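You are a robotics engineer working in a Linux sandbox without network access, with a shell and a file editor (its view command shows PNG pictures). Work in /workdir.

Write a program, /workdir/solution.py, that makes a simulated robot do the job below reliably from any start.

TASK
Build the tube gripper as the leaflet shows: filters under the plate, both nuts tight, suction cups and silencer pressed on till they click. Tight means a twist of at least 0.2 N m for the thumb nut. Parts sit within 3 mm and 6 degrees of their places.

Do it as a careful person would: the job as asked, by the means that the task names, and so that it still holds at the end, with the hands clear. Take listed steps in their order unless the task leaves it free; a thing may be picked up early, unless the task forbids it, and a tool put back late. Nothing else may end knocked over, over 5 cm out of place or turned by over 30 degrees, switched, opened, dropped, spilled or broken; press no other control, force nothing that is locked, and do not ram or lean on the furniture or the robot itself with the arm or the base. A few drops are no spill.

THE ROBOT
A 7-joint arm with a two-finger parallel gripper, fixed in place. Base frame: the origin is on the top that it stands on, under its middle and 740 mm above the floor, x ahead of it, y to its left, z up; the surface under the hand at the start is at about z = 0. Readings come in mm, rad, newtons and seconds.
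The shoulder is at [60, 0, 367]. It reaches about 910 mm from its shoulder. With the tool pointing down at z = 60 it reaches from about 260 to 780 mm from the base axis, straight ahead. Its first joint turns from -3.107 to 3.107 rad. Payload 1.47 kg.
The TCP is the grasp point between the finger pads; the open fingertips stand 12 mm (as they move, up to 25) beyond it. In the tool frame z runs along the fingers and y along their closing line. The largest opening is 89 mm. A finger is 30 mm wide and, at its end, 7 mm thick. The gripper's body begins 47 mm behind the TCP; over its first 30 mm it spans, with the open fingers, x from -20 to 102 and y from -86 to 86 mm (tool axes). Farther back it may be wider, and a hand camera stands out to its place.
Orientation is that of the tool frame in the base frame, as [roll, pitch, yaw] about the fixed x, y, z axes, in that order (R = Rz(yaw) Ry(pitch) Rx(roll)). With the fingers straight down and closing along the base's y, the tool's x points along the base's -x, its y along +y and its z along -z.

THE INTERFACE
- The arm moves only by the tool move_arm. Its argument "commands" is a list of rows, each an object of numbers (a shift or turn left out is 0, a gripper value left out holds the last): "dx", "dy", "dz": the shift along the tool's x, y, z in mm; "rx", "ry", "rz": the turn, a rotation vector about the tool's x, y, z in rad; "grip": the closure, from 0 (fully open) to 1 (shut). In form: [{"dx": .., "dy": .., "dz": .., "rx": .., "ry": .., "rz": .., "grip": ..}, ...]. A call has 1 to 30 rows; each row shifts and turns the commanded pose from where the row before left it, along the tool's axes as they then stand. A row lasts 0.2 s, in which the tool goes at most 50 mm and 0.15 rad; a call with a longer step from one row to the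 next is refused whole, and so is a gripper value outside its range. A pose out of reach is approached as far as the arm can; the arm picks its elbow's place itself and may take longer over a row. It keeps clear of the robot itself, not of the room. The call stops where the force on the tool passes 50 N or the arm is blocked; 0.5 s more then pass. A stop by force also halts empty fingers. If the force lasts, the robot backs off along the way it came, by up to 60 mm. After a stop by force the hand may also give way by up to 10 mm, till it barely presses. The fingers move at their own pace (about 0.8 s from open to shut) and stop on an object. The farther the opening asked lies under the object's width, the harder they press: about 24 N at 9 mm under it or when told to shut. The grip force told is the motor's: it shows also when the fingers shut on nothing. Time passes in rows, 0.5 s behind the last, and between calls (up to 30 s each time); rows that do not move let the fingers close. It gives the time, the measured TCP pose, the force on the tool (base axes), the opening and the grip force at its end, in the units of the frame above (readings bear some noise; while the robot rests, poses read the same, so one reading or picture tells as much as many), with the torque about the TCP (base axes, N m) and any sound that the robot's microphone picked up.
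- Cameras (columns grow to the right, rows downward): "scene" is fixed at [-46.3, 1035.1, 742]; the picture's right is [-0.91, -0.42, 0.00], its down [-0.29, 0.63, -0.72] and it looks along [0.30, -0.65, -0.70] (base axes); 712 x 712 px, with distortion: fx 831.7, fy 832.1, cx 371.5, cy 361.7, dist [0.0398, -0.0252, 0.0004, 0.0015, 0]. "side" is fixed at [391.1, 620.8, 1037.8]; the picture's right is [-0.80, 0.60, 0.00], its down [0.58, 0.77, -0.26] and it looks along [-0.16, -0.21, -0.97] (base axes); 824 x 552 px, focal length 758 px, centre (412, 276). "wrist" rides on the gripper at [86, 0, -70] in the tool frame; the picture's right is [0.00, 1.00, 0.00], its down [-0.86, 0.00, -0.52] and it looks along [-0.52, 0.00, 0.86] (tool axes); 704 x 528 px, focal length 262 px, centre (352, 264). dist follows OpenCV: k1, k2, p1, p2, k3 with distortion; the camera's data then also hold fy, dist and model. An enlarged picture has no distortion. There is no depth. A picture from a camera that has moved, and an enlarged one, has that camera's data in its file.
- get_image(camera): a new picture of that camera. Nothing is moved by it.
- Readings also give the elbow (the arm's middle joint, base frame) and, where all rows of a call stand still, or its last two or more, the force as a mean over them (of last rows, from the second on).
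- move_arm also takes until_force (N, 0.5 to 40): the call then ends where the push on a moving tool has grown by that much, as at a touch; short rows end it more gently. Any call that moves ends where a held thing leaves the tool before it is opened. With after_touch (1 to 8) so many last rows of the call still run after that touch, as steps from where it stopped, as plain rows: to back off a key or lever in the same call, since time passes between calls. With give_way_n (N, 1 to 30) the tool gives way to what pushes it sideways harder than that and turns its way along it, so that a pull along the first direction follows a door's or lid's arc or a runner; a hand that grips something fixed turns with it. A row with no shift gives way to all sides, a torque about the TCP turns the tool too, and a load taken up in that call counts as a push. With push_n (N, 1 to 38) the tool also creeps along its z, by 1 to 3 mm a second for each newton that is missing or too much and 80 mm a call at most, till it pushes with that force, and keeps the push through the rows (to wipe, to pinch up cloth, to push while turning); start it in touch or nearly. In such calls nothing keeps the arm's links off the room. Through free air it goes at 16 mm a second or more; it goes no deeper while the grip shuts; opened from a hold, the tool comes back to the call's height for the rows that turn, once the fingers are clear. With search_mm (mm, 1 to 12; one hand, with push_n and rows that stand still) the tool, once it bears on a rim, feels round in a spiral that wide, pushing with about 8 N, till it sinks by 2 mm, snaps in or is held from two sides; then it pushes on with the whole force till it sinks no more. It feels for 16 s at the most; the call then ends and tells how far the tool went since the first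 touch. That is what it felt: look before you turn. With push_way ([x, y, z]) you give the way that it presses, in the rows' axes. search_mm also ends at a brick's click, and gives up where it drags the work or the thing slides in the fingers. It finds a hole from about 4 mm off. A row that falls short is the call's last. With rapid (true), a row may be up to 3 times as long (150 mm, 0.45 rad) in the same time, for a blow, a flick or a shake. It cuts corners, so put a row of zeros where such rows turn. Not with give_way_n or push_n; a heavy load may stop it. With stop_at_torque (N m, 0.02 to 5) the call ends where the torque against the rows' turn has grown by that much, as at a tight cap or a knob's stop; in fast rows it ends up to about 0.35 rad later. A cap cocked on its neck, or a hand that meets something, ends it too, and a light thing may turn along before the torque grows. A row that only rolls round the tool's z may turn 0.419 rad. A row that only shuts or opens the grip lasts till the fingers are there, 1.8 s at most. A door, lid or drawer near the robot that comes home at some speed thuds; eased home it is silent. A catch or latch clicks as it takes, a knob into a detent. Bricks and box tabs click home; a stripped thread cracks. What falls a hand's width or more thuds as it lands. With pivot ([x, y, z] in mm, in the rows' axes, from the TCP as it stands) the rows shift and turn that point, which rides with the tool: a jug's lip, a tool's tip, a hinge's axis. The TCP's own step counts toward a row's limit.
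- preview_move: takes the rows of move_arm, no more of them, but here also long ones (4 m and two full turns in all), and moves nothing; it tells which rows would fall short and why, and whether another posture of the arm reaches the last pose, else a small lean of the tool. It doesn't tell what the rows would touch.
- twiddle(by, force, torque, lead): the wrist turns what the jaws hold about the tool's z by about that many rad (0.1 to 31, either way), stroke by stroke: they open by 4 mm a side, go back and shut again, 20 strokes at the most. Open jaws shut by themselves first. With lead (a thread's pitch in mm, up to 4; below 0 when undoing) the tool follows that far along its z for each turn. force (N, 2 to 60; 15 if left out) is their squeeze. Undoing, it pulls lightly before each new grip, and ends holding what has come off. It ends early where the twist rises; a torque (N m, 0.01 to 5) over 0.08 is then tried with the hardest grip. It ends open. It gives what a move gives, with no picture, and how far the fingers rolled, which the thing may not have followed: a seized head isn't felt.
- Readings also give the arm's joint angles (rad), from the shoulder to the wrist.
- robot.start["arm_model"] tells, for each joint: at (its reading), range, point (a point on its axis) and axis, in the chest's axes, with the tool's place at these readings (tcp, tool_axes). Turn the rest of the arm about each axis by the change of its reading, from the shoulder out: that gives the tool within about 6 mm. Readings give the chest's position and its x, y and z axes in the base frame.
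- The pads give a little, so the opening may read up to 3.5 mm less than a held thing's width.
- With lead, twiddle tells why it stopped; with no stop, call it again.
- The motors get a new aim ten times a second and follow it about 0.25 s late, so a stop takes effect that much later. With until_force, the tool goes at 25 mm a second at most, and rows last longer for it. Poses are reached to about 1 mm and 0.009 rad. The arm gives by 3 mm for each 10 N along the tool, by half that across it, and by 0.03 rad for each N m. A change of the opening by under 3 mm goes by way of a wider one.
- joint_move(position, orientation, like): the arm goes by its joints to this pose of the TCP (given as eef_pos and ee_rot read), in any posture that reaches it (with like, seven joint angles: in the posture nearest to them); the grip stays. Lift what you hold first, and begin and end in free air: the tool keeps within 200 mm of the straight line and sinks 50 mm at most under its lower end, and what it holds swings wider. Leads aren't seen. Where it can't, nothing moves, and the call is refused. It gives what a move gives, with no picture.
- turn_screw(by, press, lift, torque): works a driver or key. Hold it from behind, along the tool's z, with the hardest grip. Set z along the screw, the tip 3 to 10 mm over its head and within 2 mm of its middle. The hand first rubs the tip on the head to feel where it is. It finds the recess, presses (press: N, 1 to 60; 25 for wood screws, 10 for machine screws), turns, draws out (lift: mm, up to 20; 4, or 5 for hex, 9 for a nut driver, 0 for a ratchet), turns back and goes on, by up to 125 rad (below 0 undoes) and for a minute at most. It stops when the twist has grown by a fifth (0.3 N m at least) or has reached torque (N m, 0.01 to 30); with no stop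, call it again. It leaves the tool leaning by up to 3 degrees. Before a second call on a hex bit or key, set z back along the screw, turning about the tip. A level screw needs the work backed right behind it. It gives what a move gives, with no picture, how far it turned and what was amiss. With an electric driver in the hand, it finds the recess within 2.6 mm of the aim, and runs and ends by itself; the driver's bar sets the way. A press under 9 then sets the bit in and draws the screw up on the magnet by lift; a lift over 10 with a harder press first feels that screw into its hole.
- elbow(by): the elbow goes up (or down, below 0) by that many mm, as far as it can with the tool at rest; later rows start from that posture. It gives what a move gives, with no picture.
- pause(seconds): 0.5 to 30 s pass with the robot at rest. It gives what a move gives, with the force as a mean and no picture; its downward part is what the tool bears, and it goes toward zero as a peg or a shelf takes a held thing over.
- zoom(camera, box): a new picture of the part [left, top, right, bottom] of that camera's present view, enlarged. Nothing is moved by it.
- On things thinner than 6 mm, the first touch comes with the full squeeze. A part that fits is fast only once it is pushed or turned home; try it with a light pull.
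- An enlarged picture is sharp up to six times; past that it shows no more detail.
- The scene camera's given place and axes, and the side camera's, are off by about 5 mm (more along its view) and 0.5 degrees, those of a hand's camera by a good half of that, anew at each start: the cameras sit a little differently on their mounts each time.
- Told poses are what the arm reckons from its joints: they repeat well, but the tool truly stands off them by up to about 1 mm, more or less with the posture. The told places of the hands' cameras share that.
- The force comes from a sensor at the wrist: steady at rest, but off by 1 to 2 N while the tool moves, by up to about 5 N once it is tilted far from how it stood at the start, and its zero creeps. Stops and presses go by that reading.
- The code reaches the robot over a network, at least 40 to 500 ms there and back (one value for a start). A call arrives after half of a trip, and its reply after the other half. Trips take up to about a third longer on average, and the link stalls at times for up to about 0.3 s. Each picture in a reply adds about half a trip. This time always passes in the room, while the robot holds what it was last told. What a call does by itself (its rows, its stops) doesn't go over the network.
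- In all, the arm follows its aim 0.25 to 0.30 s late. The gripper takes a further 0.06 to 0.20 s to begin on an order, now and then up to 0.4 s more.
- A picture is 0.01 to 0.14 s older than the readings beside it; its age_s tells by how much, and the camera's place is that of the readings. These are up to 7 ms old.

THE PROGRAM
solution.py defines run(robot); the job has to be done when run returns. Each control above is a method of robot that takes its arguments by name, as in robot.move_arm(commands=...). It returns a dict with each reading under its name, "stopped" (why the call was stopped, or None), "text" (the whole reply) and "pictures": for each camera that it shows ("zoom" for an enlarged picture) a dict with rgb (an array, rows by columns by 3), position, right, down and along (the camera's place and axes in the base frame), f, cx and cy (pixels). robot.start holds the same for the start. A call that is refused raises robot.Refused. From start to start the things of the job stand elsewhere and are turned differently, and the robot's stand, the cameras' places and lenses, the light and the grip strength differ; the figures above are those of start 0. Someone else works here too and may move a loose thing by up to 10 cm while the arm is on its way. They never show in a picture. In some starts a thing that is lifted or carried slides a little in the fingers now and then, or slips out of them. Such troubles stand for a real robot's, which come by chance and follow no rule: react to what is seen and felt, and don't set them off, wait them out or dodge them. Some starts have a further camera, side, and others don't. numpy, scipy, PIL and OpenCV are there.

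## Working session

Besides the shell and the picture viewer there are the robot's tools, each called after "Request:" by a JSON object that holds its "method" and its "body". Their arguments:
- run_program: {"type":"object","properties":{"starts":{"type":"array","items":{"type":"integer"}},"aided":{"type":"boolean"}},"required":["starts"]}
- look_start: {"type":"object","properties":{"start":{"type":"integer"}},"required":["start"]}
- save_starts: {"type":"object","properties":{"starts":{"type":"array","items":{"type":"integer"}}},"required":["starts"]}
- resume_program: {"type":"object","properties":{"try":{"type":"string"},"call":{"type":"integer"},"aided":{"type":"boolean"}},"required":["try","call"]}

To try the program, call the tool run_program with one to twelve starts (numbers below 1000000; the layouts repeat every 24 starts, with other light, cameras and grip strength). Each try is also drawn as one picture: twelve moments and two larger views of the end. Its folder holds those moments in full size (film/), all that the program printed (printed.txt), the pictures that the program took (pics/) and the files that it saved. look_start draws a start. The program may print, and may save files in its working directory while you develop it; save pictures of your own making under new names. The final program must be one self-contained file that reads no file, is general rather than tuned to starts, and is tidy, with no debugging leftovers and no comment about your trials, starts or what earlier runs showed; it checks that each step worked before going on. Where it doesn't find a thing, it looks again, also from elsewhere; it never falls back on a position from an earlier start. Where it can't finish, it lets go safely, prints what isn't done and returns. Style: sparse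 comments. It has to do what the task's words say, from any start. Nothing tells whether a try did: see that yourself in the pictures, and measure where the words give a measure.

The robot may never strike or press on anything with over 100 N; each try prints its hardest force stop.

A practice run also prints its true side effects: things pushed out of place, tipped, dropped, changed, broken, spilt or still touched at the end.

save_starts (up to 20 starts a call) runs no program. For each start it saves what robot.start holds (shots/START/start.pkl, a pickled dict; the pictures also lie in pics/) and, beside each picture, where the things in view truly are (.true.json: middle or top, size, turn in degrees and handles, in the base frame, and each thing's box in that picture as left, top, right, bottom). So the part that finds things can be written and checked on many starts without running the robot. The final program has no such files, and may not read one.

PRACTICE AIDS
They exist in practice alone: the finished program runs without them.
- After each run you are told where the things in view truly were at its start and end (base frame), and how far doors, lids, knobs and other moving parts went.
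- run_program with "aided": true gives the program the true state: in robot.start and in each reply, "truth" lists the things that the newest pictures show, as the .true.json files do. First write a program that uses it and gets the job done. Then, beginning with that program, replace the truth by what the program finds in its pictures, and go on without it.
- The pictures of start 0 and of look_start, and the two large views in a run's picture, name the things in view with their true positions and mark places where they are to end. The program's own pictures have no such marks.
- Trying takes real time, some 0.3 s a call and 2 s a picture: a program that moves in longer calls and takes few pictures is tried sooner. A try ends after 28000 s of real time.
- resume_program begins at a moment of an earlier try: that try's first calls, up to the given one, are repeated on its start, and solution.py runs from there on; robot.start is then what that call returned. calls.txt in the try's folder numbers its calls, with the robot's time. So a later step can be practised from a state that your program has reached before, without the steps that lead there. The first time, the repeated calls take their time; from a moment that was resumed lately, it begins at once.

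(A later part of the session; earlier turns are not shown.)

View /workdir/tmp/w0.png

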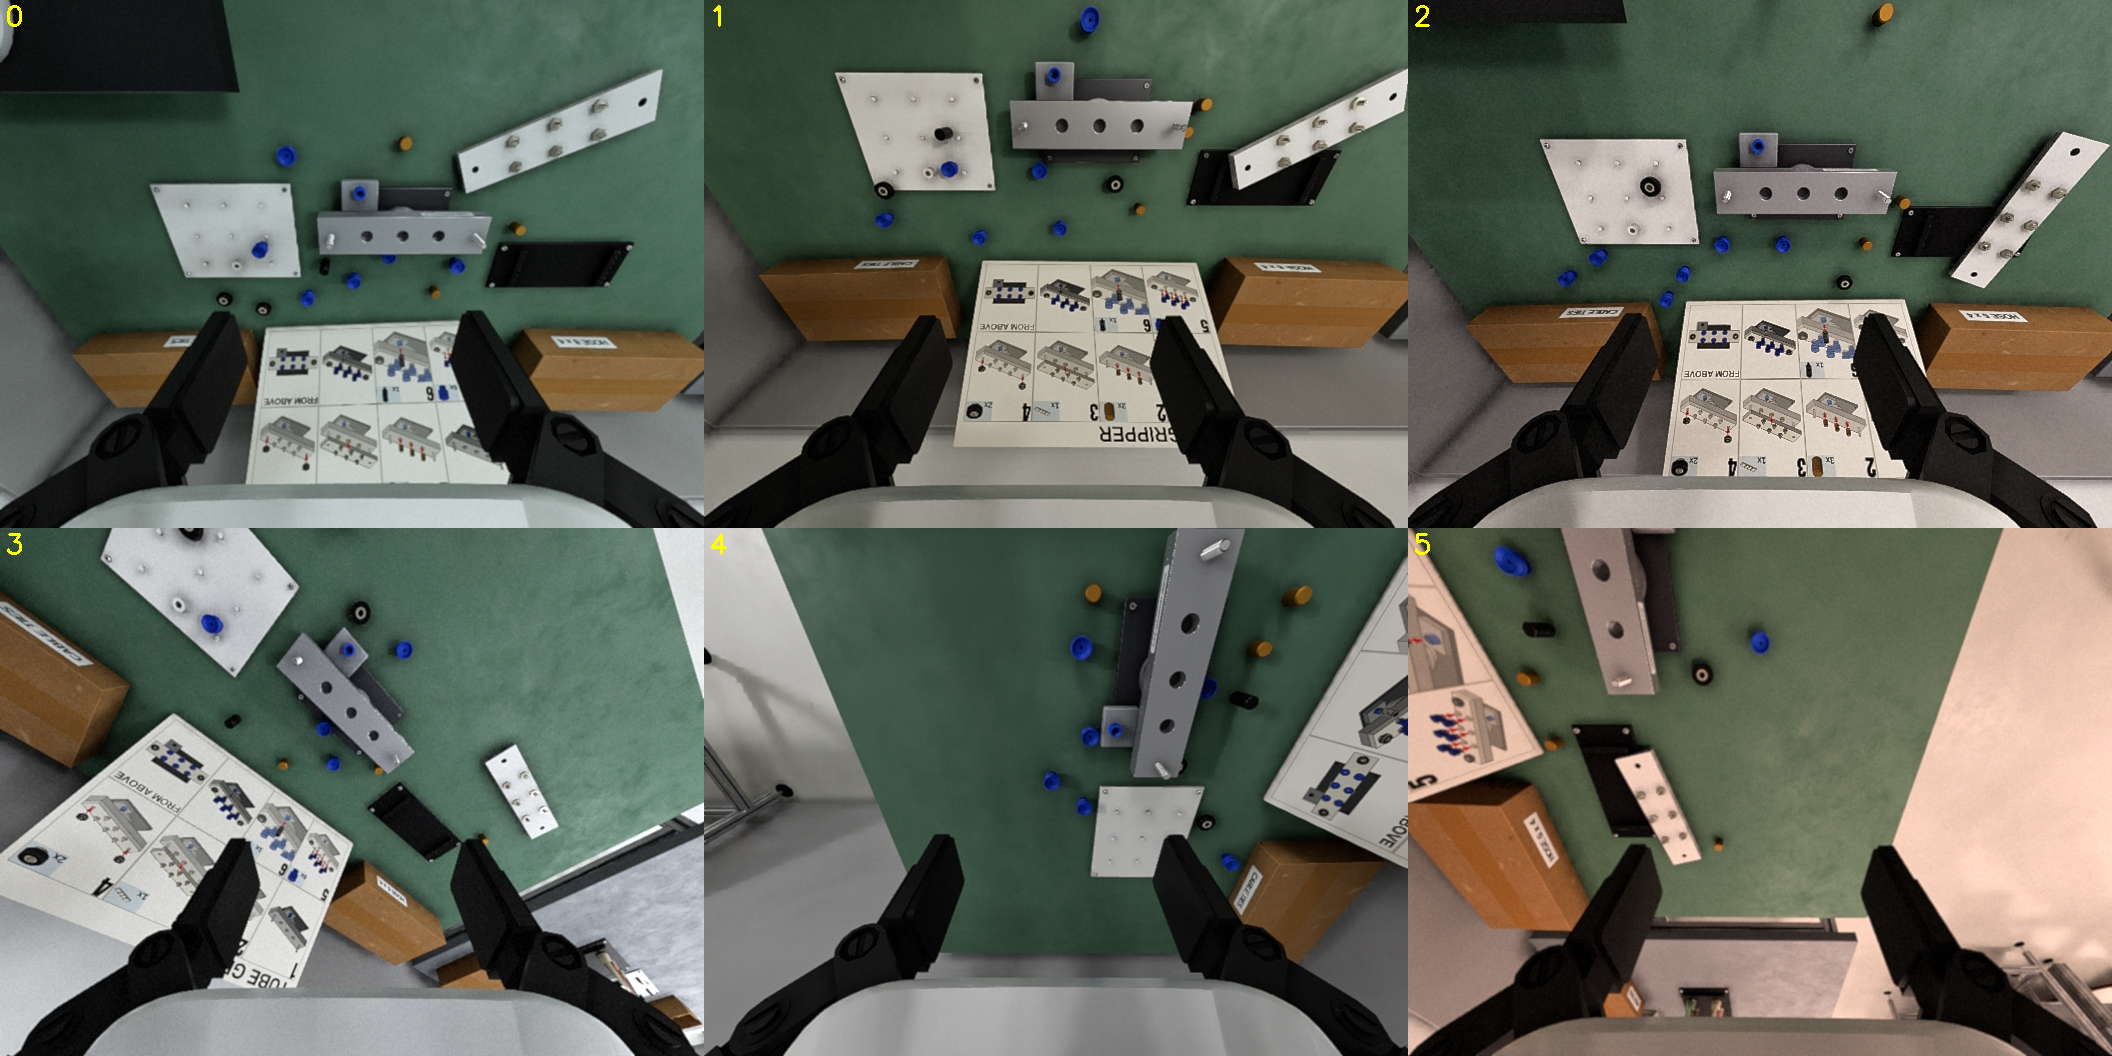

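View /workdir/tmp/w1.png

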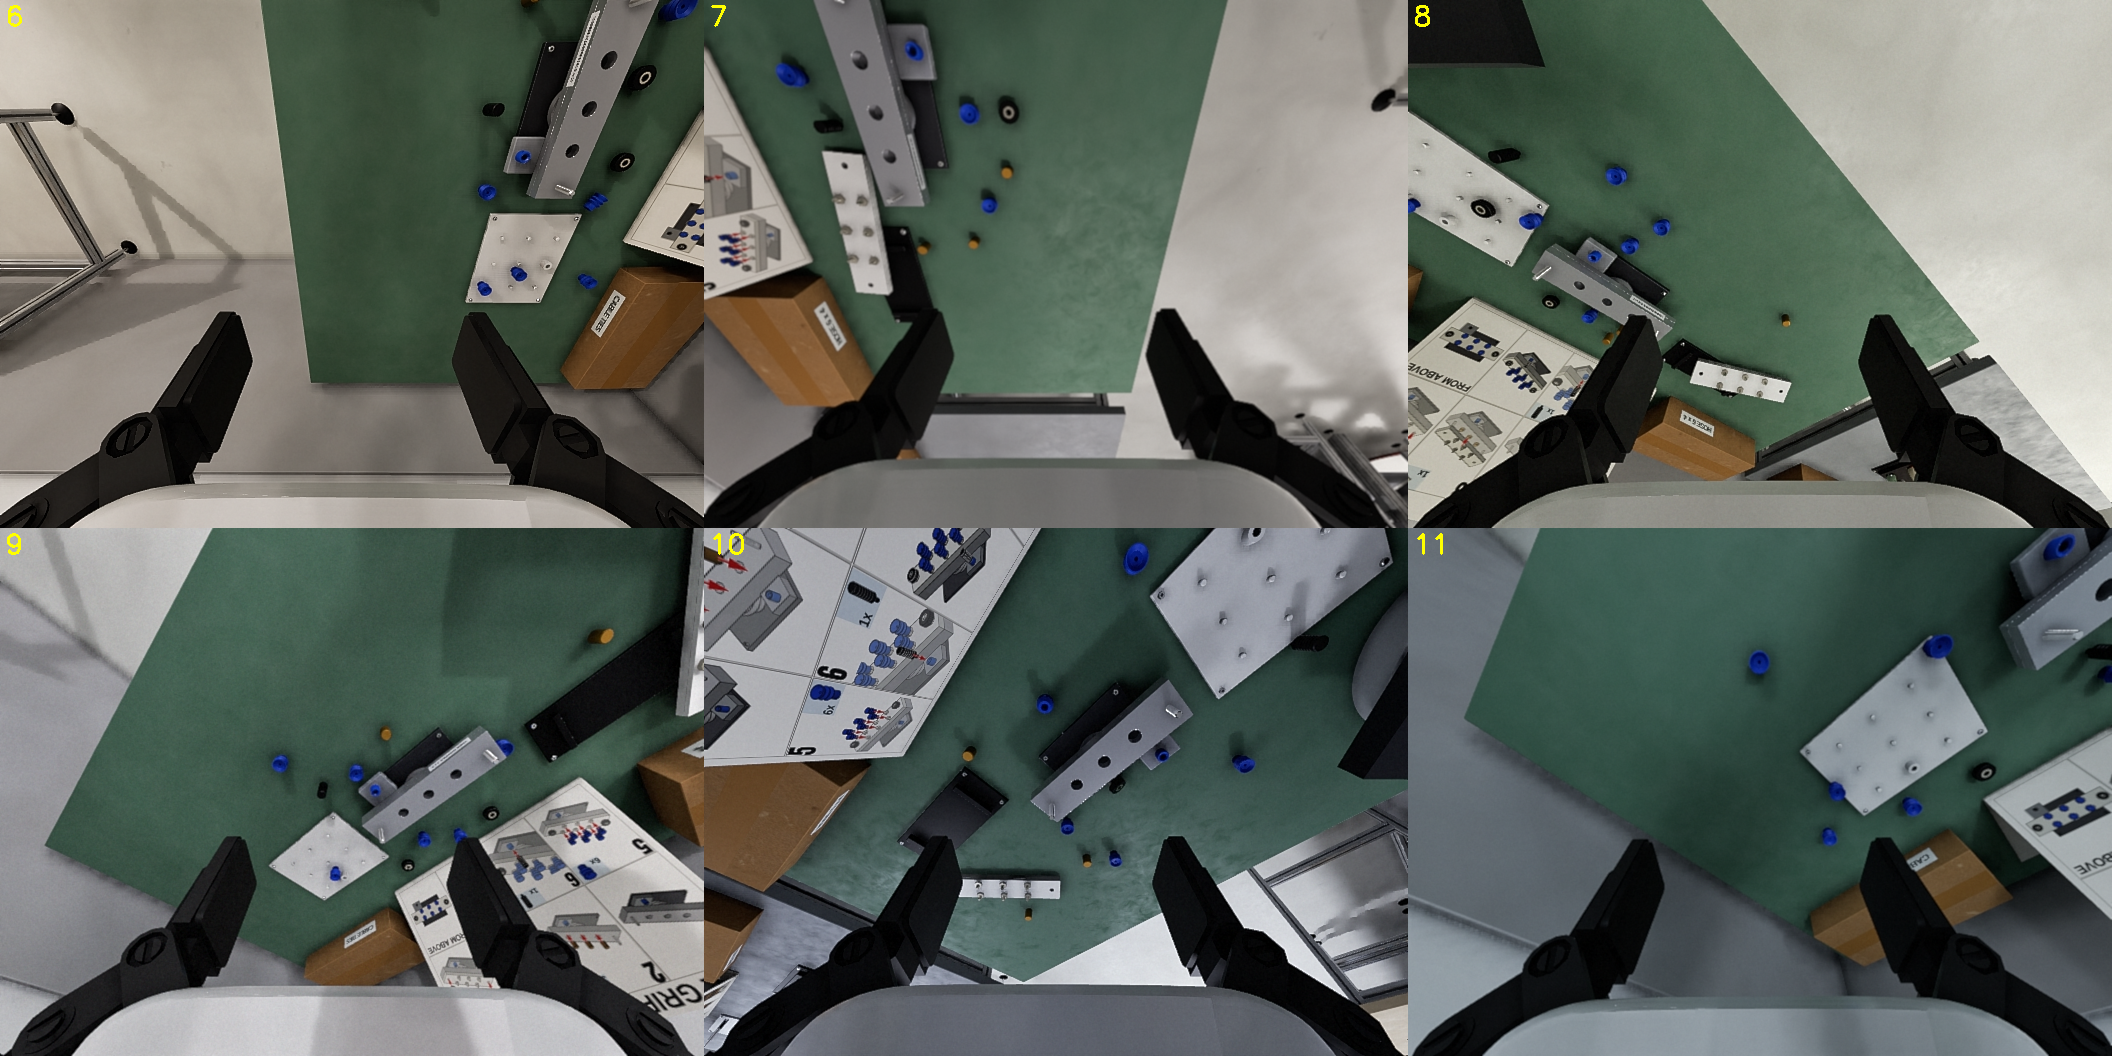

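View /workdir/tmp/w2.png

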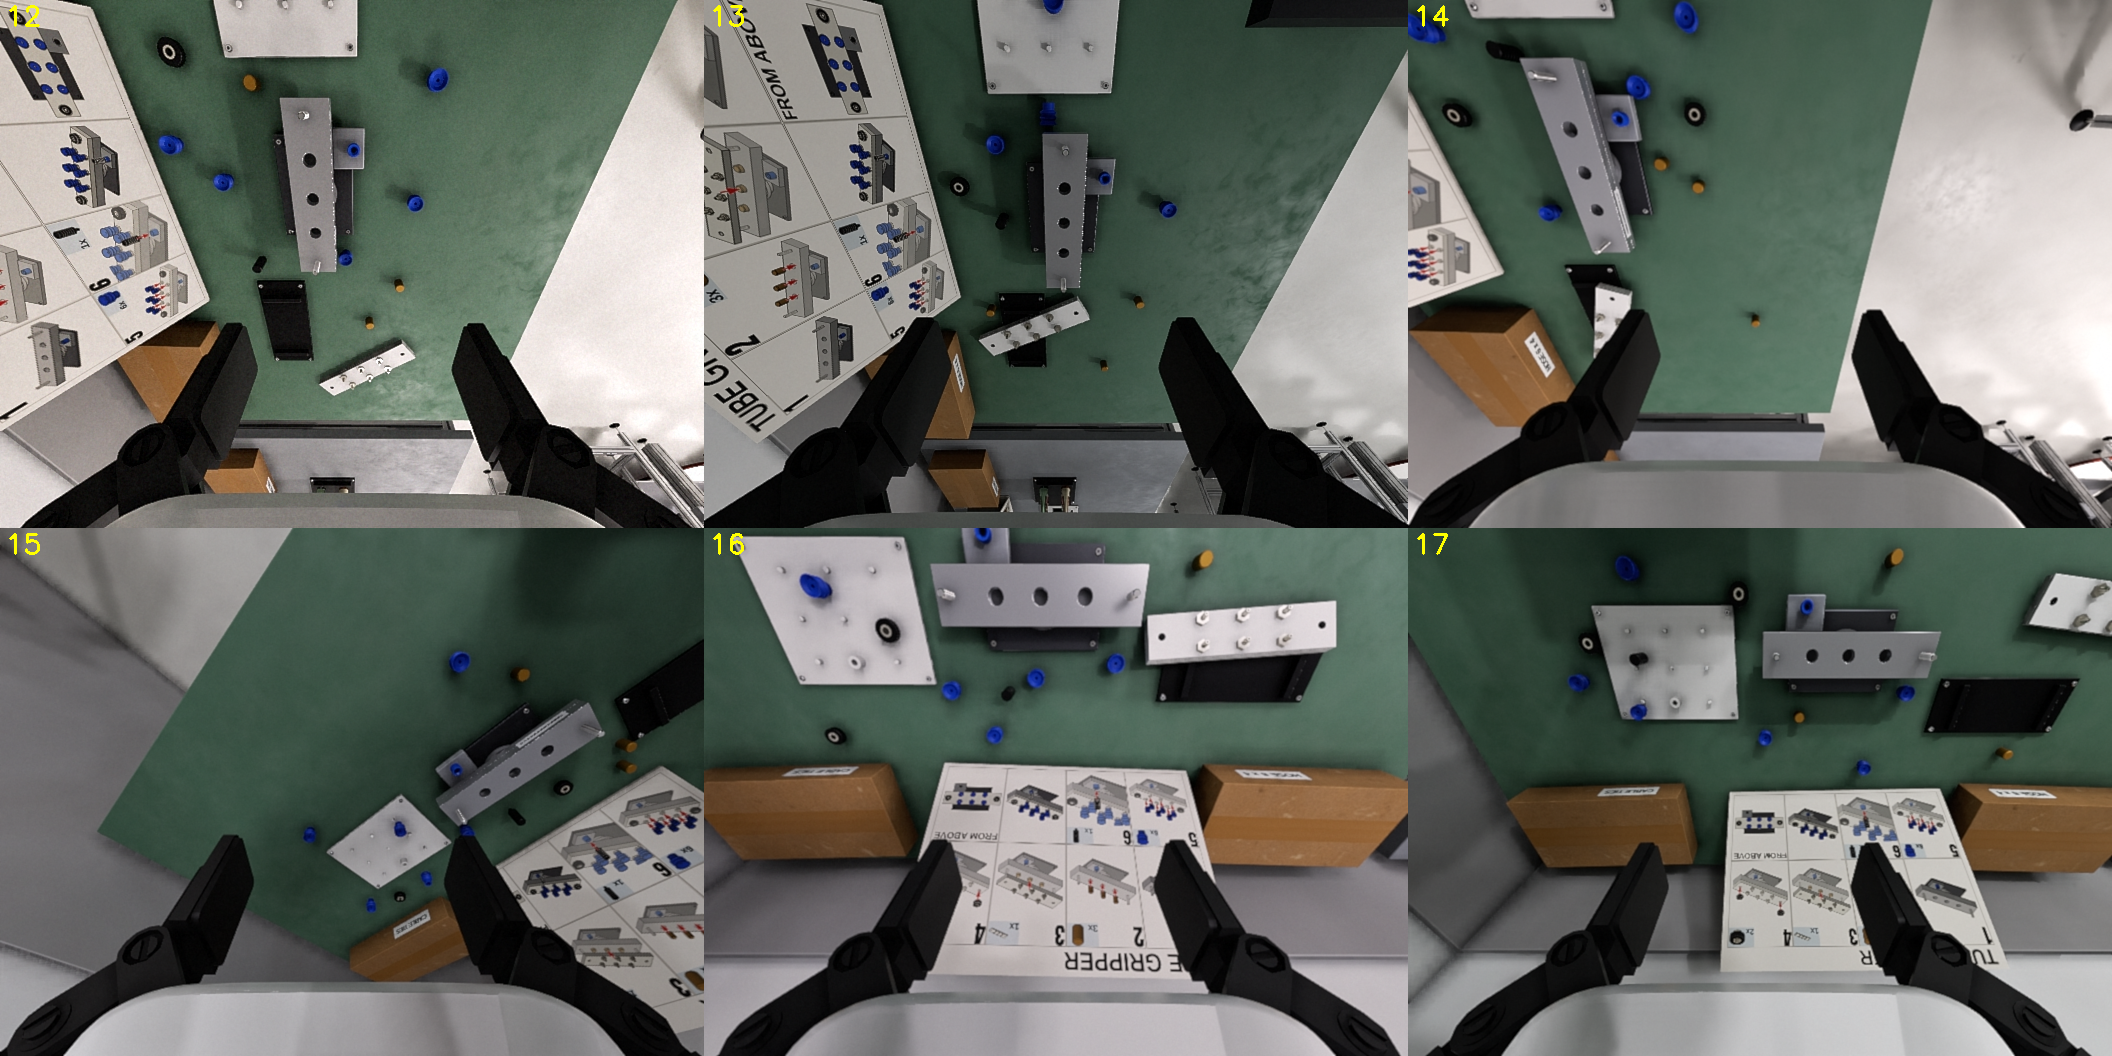

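View /workdir/tmp/w3.png

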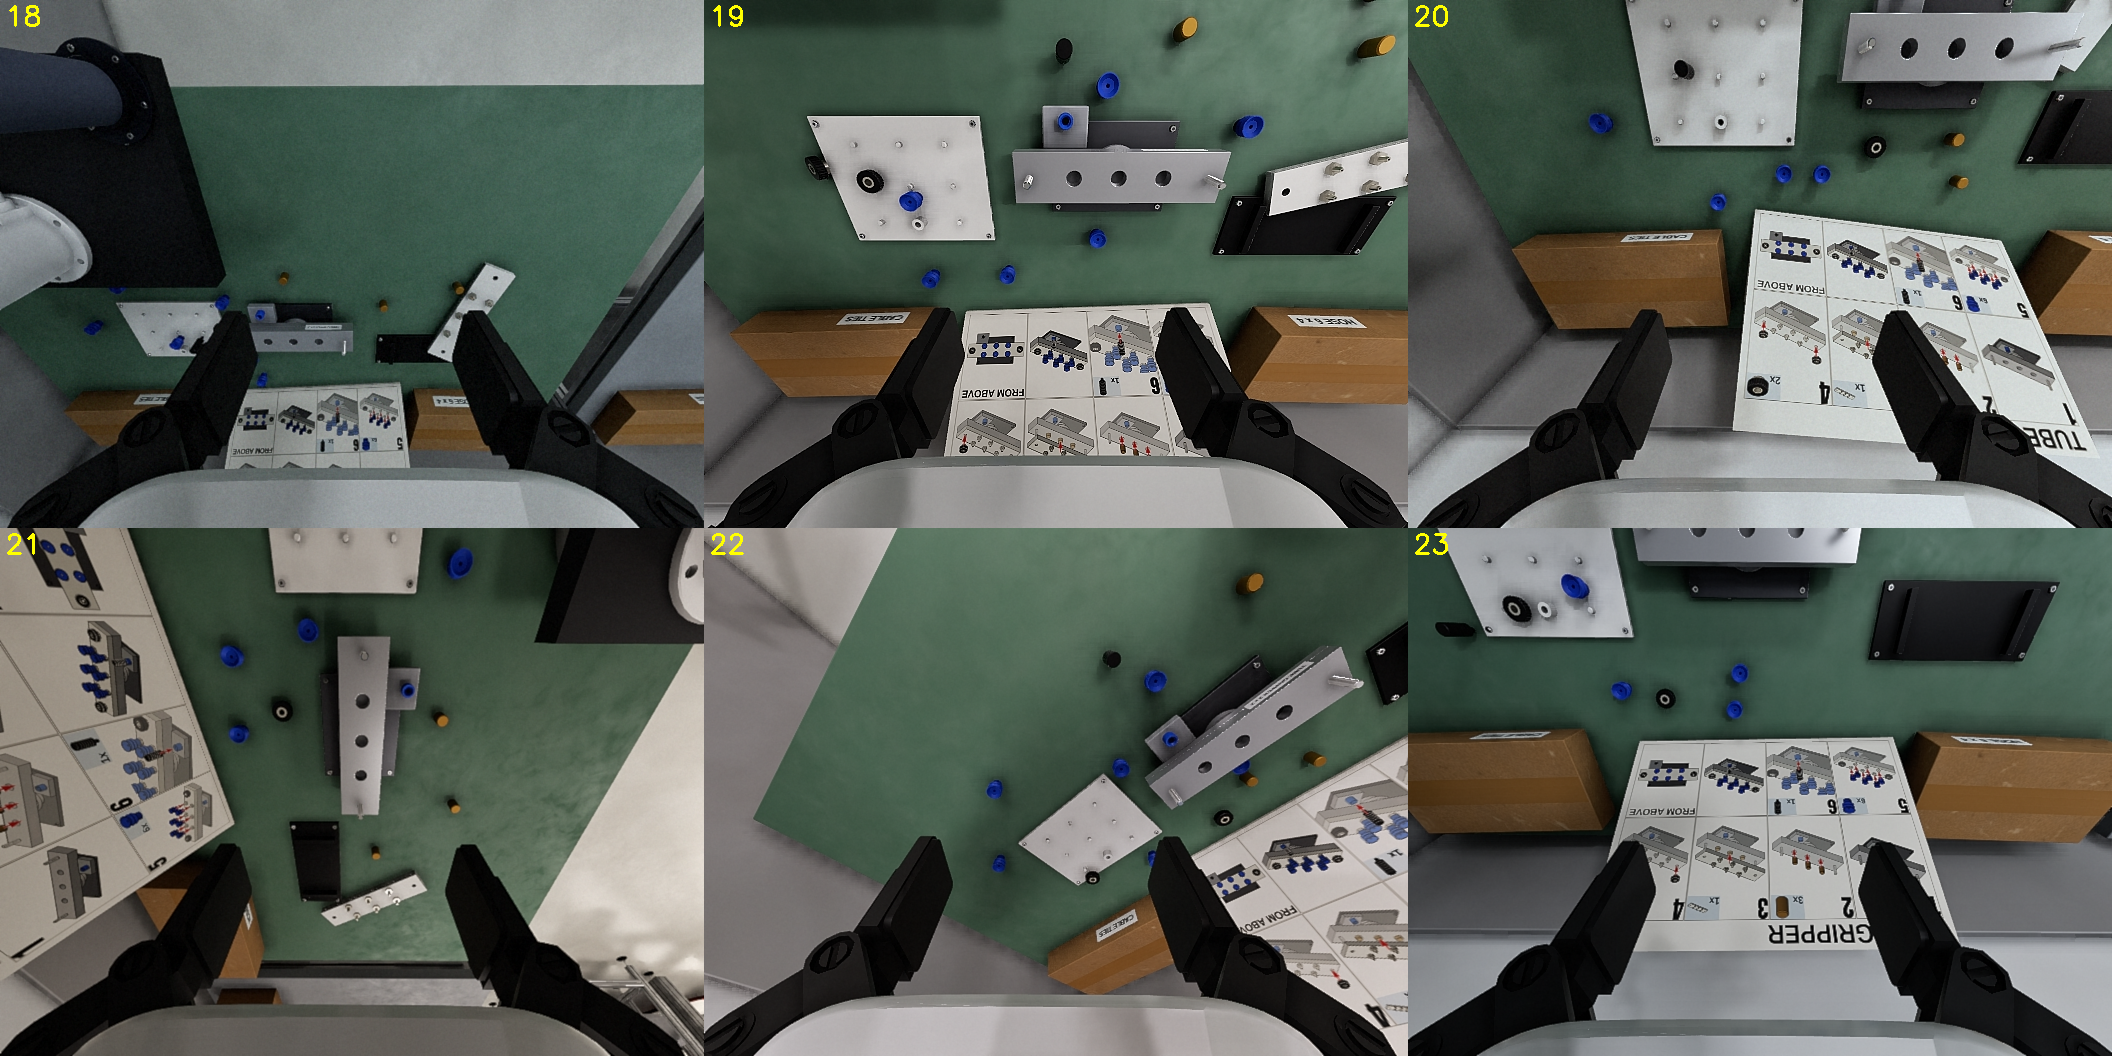

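```bash
cd /workdir; cat > /tmp/m.py <<'E'
import pickle,json,numpy as np,cv2,glob
for s in range(24):
    T={}
    for f in glob.glob(f'shots/{s}/pics/*.true.json'):
        for t in json.load(open(f))['things']:
            T[(t['name'],tuple(t['centre']))]=t
    out=[]
    for k in sorted(T):
        t=T[k]; c=t['centre']
        n={'bronze filter':'F','cup plate':'P','thumb nut':'N','suction cup':'C','silencer':'S','leaflet':'L'}.get(t['name'],t['name'])
        x=f"{n}({c[0]:.0f},{c[1]:.0f}"
        if t['foot_top_z'][0]!=0: x+=f" z{t['foot_top_z'][0]:.0f}"
        if t['tilt']: x+=f" t{t['tilt']}"
        if n in 'PL': x+=f" y{t['yaw']:.0f}"
        ex=set(t)-{'name','centre','size','yaw','tilt','foot_top_z','box'}
        if ex: x+=str(ex)
        out.append(x+')')
    print(s,len(T),' '.join(out))
E
python3 /tmp/m.py
```

```text
0 14 F(191,399) F(312,585) F(434,477) P(185,590 y-67) L(615,374 y-87) S(371,286) C(205,245) C(342,186 z6) C(352,387 z8) C(375,503) C(406,333) C(443,251) N(450,98) N(473,164)
1 14 F(280,502) F(315,485) F(434,436) P(316,673 t4 y-62) L(641,359 y-90) S(317,133 z6) C(193,333) C(367,128 z6) C(370,267) C(454,-6) C(468,301) C(487,155) N(392,390) N(403,11 z6)
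2 14 F(120,476) F(330,557) F(400,517) P(354,732 z6 t17 y165) L(623,412 y-89) S(89,362) C(399,281) C(399,380) C(425,69) C(458,208) C(468,0) C(515,169) N(306,183 z6) N(480,496)
3 14 F(532,-128) F(541,47) F(711,285) P(600,337 y39) L(657,-218 y-134) S(449,-197) C(182,-321) C(205,-6) C(315,-195 z6) C(347,73) C(460,-49 z8) C(528,-35) N(215,-197 z6) N(302,10)
4 13 F(323,164) F(325,378) F(373,359) P(84,376 t19 y168) S(427,353) C(372,154) C(413,300 z8) C(475,171) C(543,120) C(588,170) C(710,439) N(522,300) N(625,373)
5 13 F(405,-458) F(497,-460) F(699,-226) P(628,-317 t5 y-168) S(350,-409) C(-20,-290 z6) C(45,-347 z6) C(185,-401) C(193,-91) C(288,-418) C(364,-147) N(-48,-447) N(400,-224)
6 13 F(86,451) F(312,64) F(334,215) P(101,286 t2 y-137) S(451,194) C(346,392) C(568,220) C(587,411 z-4 t90) C(725,322 z6) C(747,470) C(761,264 z6) N(414,393) N(523,424)
7 13 F(478,-109) F(596,-178) F(606,-268) P(567,-357 t7 y-6) S(417,-341) C(49,-445) C(95,-240 z6) C(186,-422) C(361,-368) C(403,-152) C(528,-141) N(132,-345 z6) N(401,-100)
8 13 F(547,490) F(573,150) F(598,113) P(729,396 t22 y-113) S(230,90) C(259,232) C(301,-102 z6) C(326,81 z6) C(340,281) C(373,221) C(529,101) N(308,10 z6) N(498,32)
9 13 F(321,94) F(351,284) F(450,-171) P(298,216 t11 y-155) S(544,-272) C(471,13) C(499,-338) C(516,-216) C(652,-14) C(659,-83) C(751,-257 z6) N(601,34) N(737,-103)
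10 14 F(144,-622) F(367,-433) F(538,-555) P(448,-601 y-91) L(-70,-662 y139) S(1,-200) C(-132,-333) C(-74,-410) C(73,-508 t180) C(158,-212) C(279,-473) C(358,-380) N(-255,-249) N(198,-396 z-6 t43)
11 13 F(119,246) F(250,234) F(396,220) P(27,332 t5 y51) S(409,147) C(403,-47 z6) C(417,-244) C(433,183) C(589,-131 z6) C(621,-8) C(682,-129) N(354,169 z-6 t33) N(565,84)
12 13 F(217,-325) F(524,-115) F(618,-167) P(768,-172 y127) S(471,-358) C(96,-150) C(215,-98) C(285,-447) C(335,-388) C(367,-106) C(463,-213) N(-64,-369) N(186,-415)
13 14 F(534,-155) F(555,-448) F(725,-206) P(602,-366 z6 y-62) L(318,-605 y-179) S(358,-401) C(-16,-145) C(46,-328 z6) C(106,-319 z6) C(213,-327 z-4 t90) C(249,-399) C(342,-142) N(-19,-299 z-5 t27) N(309,-463)
14 13 F(446,-118) F(478,-69) F(746,12) P(769,-279 z18 y-19) S(324,-267) C(46,-175) C(216,-223 z6) C(294,-59) C(303,-357) C(357,-127) C(517,-303) N(386,-63) N(387,-375)
15 13 F(332,-45) F(435,159) F(473,180) P(275,276 z18 y22) S(567,21) C(316,-135) C(600,-186 z6) C(610,-56) C(618,-358) C(748,-110 t180) C(837,-230) N(515,94) N(811,-163)
16 14 F(124,486) F(169,564) F(266,490) P(337,554 t28 y-86) L(635,333 y-92) S(413,250) C(202,276) C(293,29 z6) C(375,399) C(394,290) C(411,167) C(477,222) N(337,98 z5 t3) N(483,-38)
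17 14 F(196,302) F(399,194) F(466,573) P(252,631 y84) L(645,280 y-89) S(310,-48 z6) C(207,-43) C(345,-156) C(360,361) C(388,-70 z6) C(434,138) C(492,321) N(233,100) N(291,-125)
18 13 F(183,289) F(205,618) F(249,478) P(272,645 t13 y161) S(341,87 z6) C(197,-23) C(237,162) C(305,-126) C(343,39 z6) C(410,188) C(479,196) N(308,139 z6) N(356,284 z8)
19 14 F(140,536) F(170,358) F(184,556) P(306,622 t4 y-76) L(630,286 y-88) S(190,238) C(217,285) C(255,450) C(340,43 z6) C(396,289) C(458,156) C(466,35) N(301,-67 z-5 t32) N(317,-5 z5 t3)
20 15 F(127,550) F(396,359) F(454,387) P(201,485 y-18) L(621,280 y-97) S(321,4 z6) C(148,328) C(205,153) C(376,-119) C(440,126) C(441,181) C(482,28) taped parcel(625,-130) N(189,-12) N(406,253)
21 14 F(232,-193) F(379,-145) F(487,-272) P(631,-272 y123) L(220,-638 y-176) S(0,-344 z6) C(-135,-279) C(-57,-351 z6) C(67,-204) C(128,-369) C(155,-465) C(253,-478) N(7,-404 z6) N(223,-414)
22 13 F(305,-58) F(505,114) F(538,31) P(296,257 z18 y136) S(374,-197) C(399,-140) C(507,-4 z8) C(517,-167) C(554,-354) C(704,-80) C(716,-366) N(613,19) N(753,-190 z6)
23 14 F(142,438) F(210,641) F(228,439) P(99,688 y-43) L(595,327 y-89) S(348,-79) C(141,370) C(154,54) C(302,90 z6) C(397,287) C(422,113) C(447,277) N(325,4 z6) N(434,172)
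```

```bash
mkdir -p /workdir/dev; cd /workdir; cat > dev/base.py <<'E'
import numpy as np, cv2, pickle
from scipy.spatial.transform import Rotation as Rot

def down(yaw):
    """Tool pointing down, its x axis at this bearing."""
    c, s = np.cos(yaw), np.sin(yaw)
    return np.array([[c, s, 0], [s, -c, 0], [0, 0, -1.0]])

class Arm:
    def __init__(self, robot):
        self.r = robot
        self.take(robot.start)
        self.n = 0
    def take(self, rep):
        self.rep = rep
        if 'eef_pos' in rep:
            self.p = np.array(rep['eef_pos'], float)
            self.R = Rot.from_euler('xyz', rep['ee_rot']).as_matrix()
        return rep
    def rows(self, p, R, step=45, astep=0.14, grip=None):
        p = np.array(p, float)
        rv = Rot.from_matrix(self.R.T @ R).as_rotvec()
        n = int(max(1, np.ceil(np.linalg.norm(p - self.p) / step), np.ceil(np.linalg.norm(rv) / astep)))
        out = []
        for i in range(n):
            Ri = self.R @ Rot.from_rotvec(rv * i / n).as_matrix()
            d = Ri.T @ (p - self.p) / n
            row = dict(dx=d[0], dy=d[1], dz=d[2], rx=rv[0] / n, ry=rv[1] / n, rz=rv[2] / n)
            if grip is not None: row['grip'] = grip
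            out.append({k: float(v) for k, v in row.items()})
        return out
    def go(self, p, R=None, step=45, grip=None, **kw):
        R = self.R if R is None else R
        rows = self.rows(p, R, step, grip=grip)
        while rows:
            rep = self.take(self.r.move_arm(commands=rows[:30], **kw)); rows = rows[30:]
        print('go', np.round(p, 1), '->', self.p, 'F', rep['force'], 'w', rep['gripper_width'], rep['stopped'], 'ang', np.round(Rot.from_matrix(self.R.T @ R).as_rotvec(), 4))
        return rep
    def save(self, rep, name):
        pickle.dump(rep, open(name + '.pkl', 'wb'))
E
cat dev/base.py > solution.py; cat >> solution.py <<'E'

def run(robot):
    a = Arm(robot)
    r = robot.zoom(camera='scene', box=[0, 40, 270, 430]); print(r['text']); print(r.keys()); a.save(r, 'leaf')
    r = robot.zoom(camera='scene', box=[230, 260, 420, 450]); a.save(r, 'body_scene')
    r = a.go([330, 380, 260], down(np.pi)); print(r['text']); print(r.keys(), r['pictures'].keys()); a.save(r, 'a')
    r = robot.zoom(camera='wrist', box=[176, 0, 528, 264]); print(r['text']); a.save(r, 'b')
    R = down(np.pi) @ Rot.from_rotvec([0, -0.45, 0]).as_matrix()
    r = a.go([400, 380, 260], R); a.save(r, 'c')
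    r = robot.zoom(camera='wrist', box=[100, 0, 604, 378]); a.save(r, 'd')
    r = robot.get_image(camera='wrist'); print(r['text']); print(r.keys()); 
E
```

```text
(no output)
```

Request:
{"method": "run_program", "body": {"starts": [0], "aided": true}}

```text
start 0: the program ran to its end; ended at 4 s after 7 calls; force stops 0; side effects: none; picture: runs/003_start0/film.png
truly, at the start (base frame, mm): bronze filter middle [434.0, 477.0, 11.0], turned 5.0 degrees; bronze filter middle [191.0, 399.0, 11.0], turned 109.0 degrees; bronze filter middle [312.0, 585.0, 11.0], turned 30.0 degrees; cup plate middle [185.0, 590.0, 14.0], turned -67.0 degrees; thumb nut middle [473.0, 164.0, 8.0], turned -17.0 degrees; thumb nut middle [450.0, 98.0, 8.0], turned 109.0 degrees; suction cup middle [406.0, 333.0, 13.0], turned -175.0 degrees; suction cup middle [352.0, 387.0, 21.0], turned -61.0 degrees; suction cup middle [443.0, 251.0, 13.0], turned -7.0 degrees; suction cup middle [342.0, 186.0, 19.0], turned 83.0 degrees; suction cup middle [375.0, 503.0, 13.0], turned 122.0 degrees; suction cup middle [205.0, 245.0, 13.0], turned -19.0 degrees; silencer middle [371.0, 286.0, 21.0], turned 35.0 degrees; leaflet middle [615.0, 374.0, 133.0], turned -87.0 degrees
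truly, at the end (base frame, mm): bronze filter middle [434.0, 477.0, 11.0], turned 5.0 degrees; bronze filter middle [191.0, 399.0, 11.0], turned 109.0 degrees; bronze filter middle [312.0, 585.0, 11.0], turned 30.0 degrees; cup plate middle [185.0, 590.0, 14.0], turned -67.0 degrees; thumb nut middle [473.0, 164.0, 8.0], turned -17.0 degrees; thumb nut middle [450.0, 98.0, 8.0], turned 109.0 degrees; suction cup middle [406.0, 333.0, 13.0], turned -175.0 degrees; suction cup middle [352.0, 387.0, 21.0], turned -61.0 degrees; suction cup middle [443.0, 251.0, 13.0], turned -7.0 degrees; suction cup middle [342.0, 186.0, 19.0], turned 83.0 degrees; suction cup middle [375.0, 503.0, 13.0], turned 122.0 degrees; suction cup middle [205.0, 245.0, 13.0], turned -19.0 degrees; silencer middle [371.0, 286.0, 21.0], turned 35.0 degrees; leaflet middle [615.0, 374.0, 133.0], turned -87.0 degrees
1.83 times; it has an f, cx and cy of its own
dict_keys(['stopped', 'text', '1.83 times; it has an f, cx and cy of its own', 'truth', 'pictures'])
go [330 380 260] -> [330.2 380.1 259.6] F [0.0, -0.2, 0.0] w 88.8 None ang [-0.0036 -0.005  -0.0016]
time_s: 1.8
eef_pos: [330.2, 380.1, 259.6]
ee_rot: [-3.138, -0.005, 3.14]
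force: [0.0, -0.2, 0.0]
ft_torque: [0.04, -0.01, 0.01]
gripper_width: 88.8
grasp_force: 0.0
joint angles: [0.88, 0.073, 0.073, 2.159, -0.003, 0.916, -2.185]
elbow: [104.0, 59.1, 655.0]
joints allow a turn about the tool's z of: [5.236, -0.873]
chest position: [0.1, -0.0, 367.0]
chest axes: [[1.0, 0.0, 0.0], [0.0, 1.0, 0.0], [0.0, 0.0, 1.0]]
dict_keys(['stopped', 'text', 'time_s', 'eef_pos', 'ee_rot', 'force', 'ft_torque', 'gripper_width', 'grasp_force', 'joint angles', 'elbow', "joints allow a turn about the tool's z of", 'chest position', 'chest axes', 'truth', 'pictures']) dict_keys([])
2.00 times; it has an f, cx and cy of its own
go [400 380 260] -> [399.9 380.2 260.1] F [0.2, -0.2, -0.3] w 88.8 None ang [-0.0001  0.004  -0.0014]
taken
dict_keys(['stopped', 'text', 'taken', 'truth', 'pictures'])
```

```bash
cd /workdir; ls -R runs/003_start0 | head -50; cat runs/003_start0/calls.txt; cat runs/003_start0/pics/*zoom*.json
```

```text
runs/003_start0:
a.pkl
b.pkl
body_scene.pkl
c.pkl
calls.txt
d.pkl
film
film.png
leaf.pkl
pics
printed.txt
solution.py

runs/003_start0/film:
00_0s.png
01_0s.png
02_0s.png
03_0s.png
04_0s.png
05_0s.png
06_4s.png
07_4s.png
08_4s.png
09_4s.png
10_4s.png
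11_4s.png

runs/003_start0/pics:
000_scene.json
000_scene.png
000_side.json
000_side.png
000_wrist.json
000_wrist.png
001_zoom.json
001_zoom.png
002_zoom.json
002_zoom.png
004_zoom.json
004_zoom.png
006_zoom.json
006_zoom.png
007_wrist.json
007_wrist.png
1 0.3 s zoom
2 0.5 s zoom
3 1.8 s move_arm
4 1.9 s zoom
5 3.4 s move_arm
6 3.5 s zoom
7 3.6 s get_image
{"position": [-46.3, 1035.1, 742.0], "right": [-0.9081, -0.4187, 0.0], "down": [-0.291, 0.6313, -0.7189], "along": [0.301, -0.6528, -0.6951], "f": 1525.6, "cx": 680.5, "cy": 586.8, "age_s": 0.111}{"position": [-46.3, 1035.1, 742.0], "right": [-0.9081, -0.4187, 0.0], "down": [-0.291, 0.6313, -0.7189], "along": [0.301, -0.6528, -0.6951], "f": 3117.6, "cx": 530.2, "cy": 381.0, "age_s": 0.101}{"position": [244.3, 379.8, 329.7], "right": [0.0011, 1.0, -0.0027], "down": [0.8583, 0.0003, 0.5131], "along": [0.5131, -0.0029, -0.8583], "f": 523.6, "cx": 352.0, "cy": 528.0, "age_s": 0.112}{"position": [292.0, 380.0, 285.3], "right": [0.0023, 1.0, 0.0001], "down": [0.5423, -0.0013, 0.8402], "along": [0.8402, -0.0019, -0.5423], "f": 365.7, "cx": 352.0, "cy": 368.8, "age_s": 0.112}
```

View /workdir/runs/003_start0/pics/002_zoom.png

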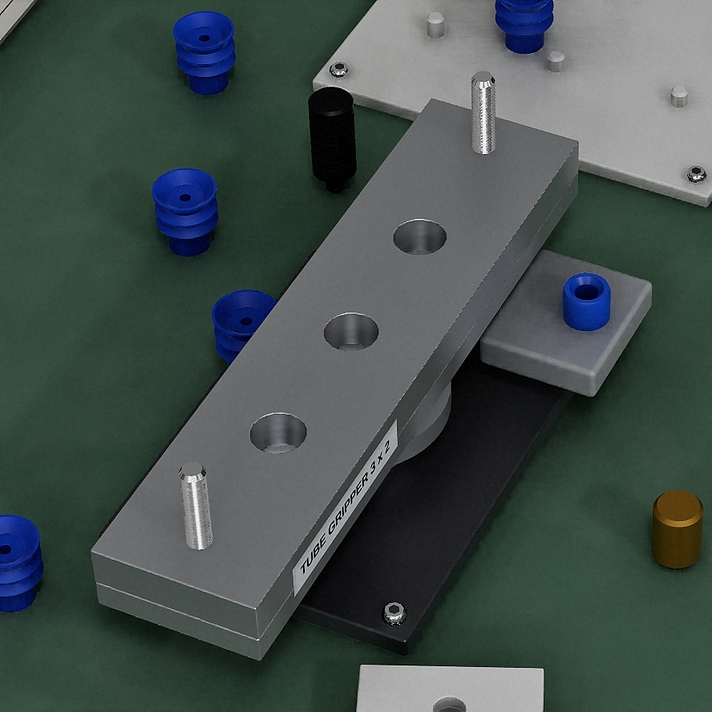

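View /workdir/runs/003_start0/pics/004_zoom.png

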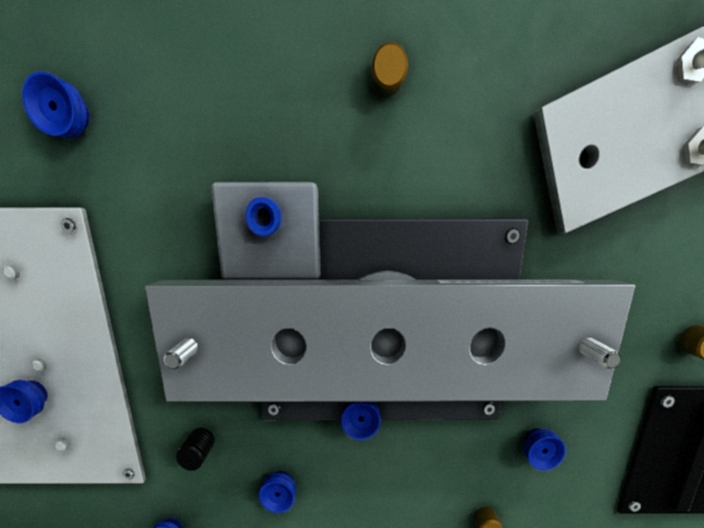

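View /workdir/runs/003_start0/pics/006_zoom.png

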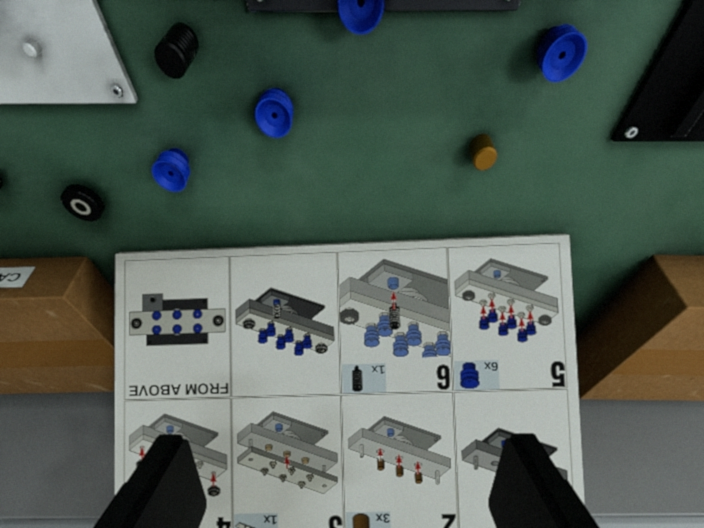

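View /workdir/runs/003_start0/film.png

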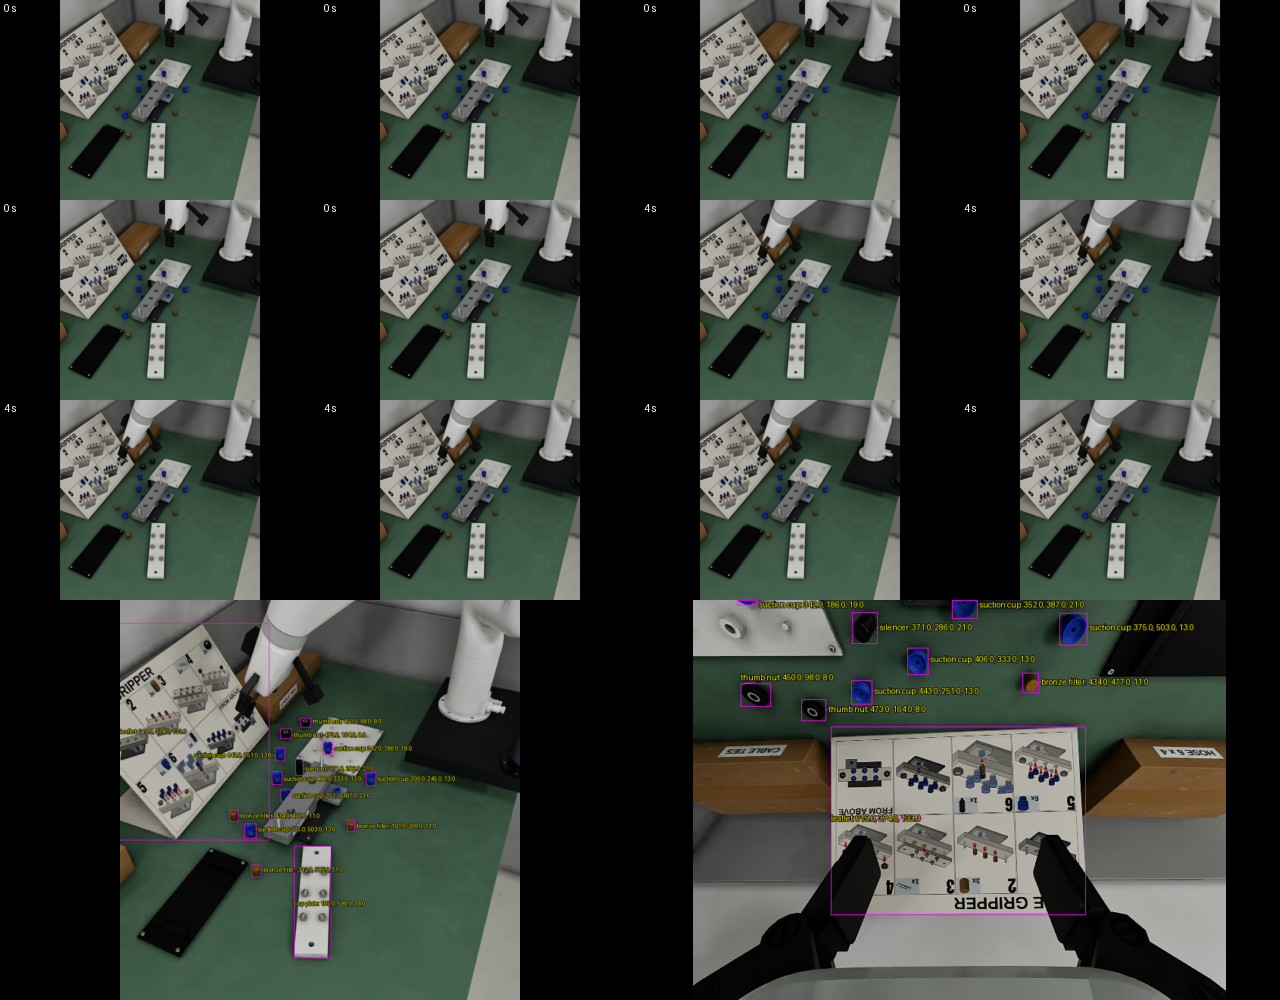

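```bash
cd /workdir; cat dev/base.py > solution.py; cat >> solution.py <<'E'

def proj(pic, P):
    d = np.array(P, float) - pic['position']
    z = d @ pic['along']
    return pic['cx'] + pic['f'] * (d @ pic['right']) / z, pic['cy'] + pic['f'] * (d @ pic['down']) / z

def run(robot):
    a = Arm(robot)
    S = robot.start['pictures']['scene']
    def sz(P, h, name):
        u, v = proj(S, P)
        a.save(robot.zoom(camera='scene', box=[int(u-h), int(v-h), int(u+h), int(v+h)]), name)
    R = down(np.pi) @ Rot.from_rotvec([0, -0.45, 0]).as_matrix()
    a.go([440, 380, 300], R)
    a.save(robot.zoom(camera='wrist', box=[200, 100, 500, 325]), 'leaf1')
    a.go([330, 380, 260], down(np.pi))
    a.go([260, 560, 200], down(np.pi + 0.35))
    sz([260, 560, 250], 140, 'grip_open')
    a.go(a.p, grip=0.6); a.go(a.p, grip=0.6)
    a.save(robot.get_image(camera='wrist'), 'w60')
    sz([260, 560, 250], 140, 'grip_60')
    a.go([260, 560, 200], down(np.pi + 0.35 - np.pi/2))
    sz([260, 560, 250], 140, 'grip_side')
    sz([185, 590, 14], 110, 'plate')
    sz([460, 130, 8], 59, 'nuts')
    for g in (0, 0.2, 0.4, 0.5, 0.6, 0.7, 0.8, 0.9, 1.0):
        r = a.take(robot.move_arm(commands=[dict(grip=g)])); print(g, r['gripper_width'], r['grasp_force'], r['time_s'], r['eef_pos'])
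    a.save(robot.get_image(camera='wrist'), 'w100')
    sz([260, 560, 250], 140, 'grip_shut')
E
```

```text
(no output)
```

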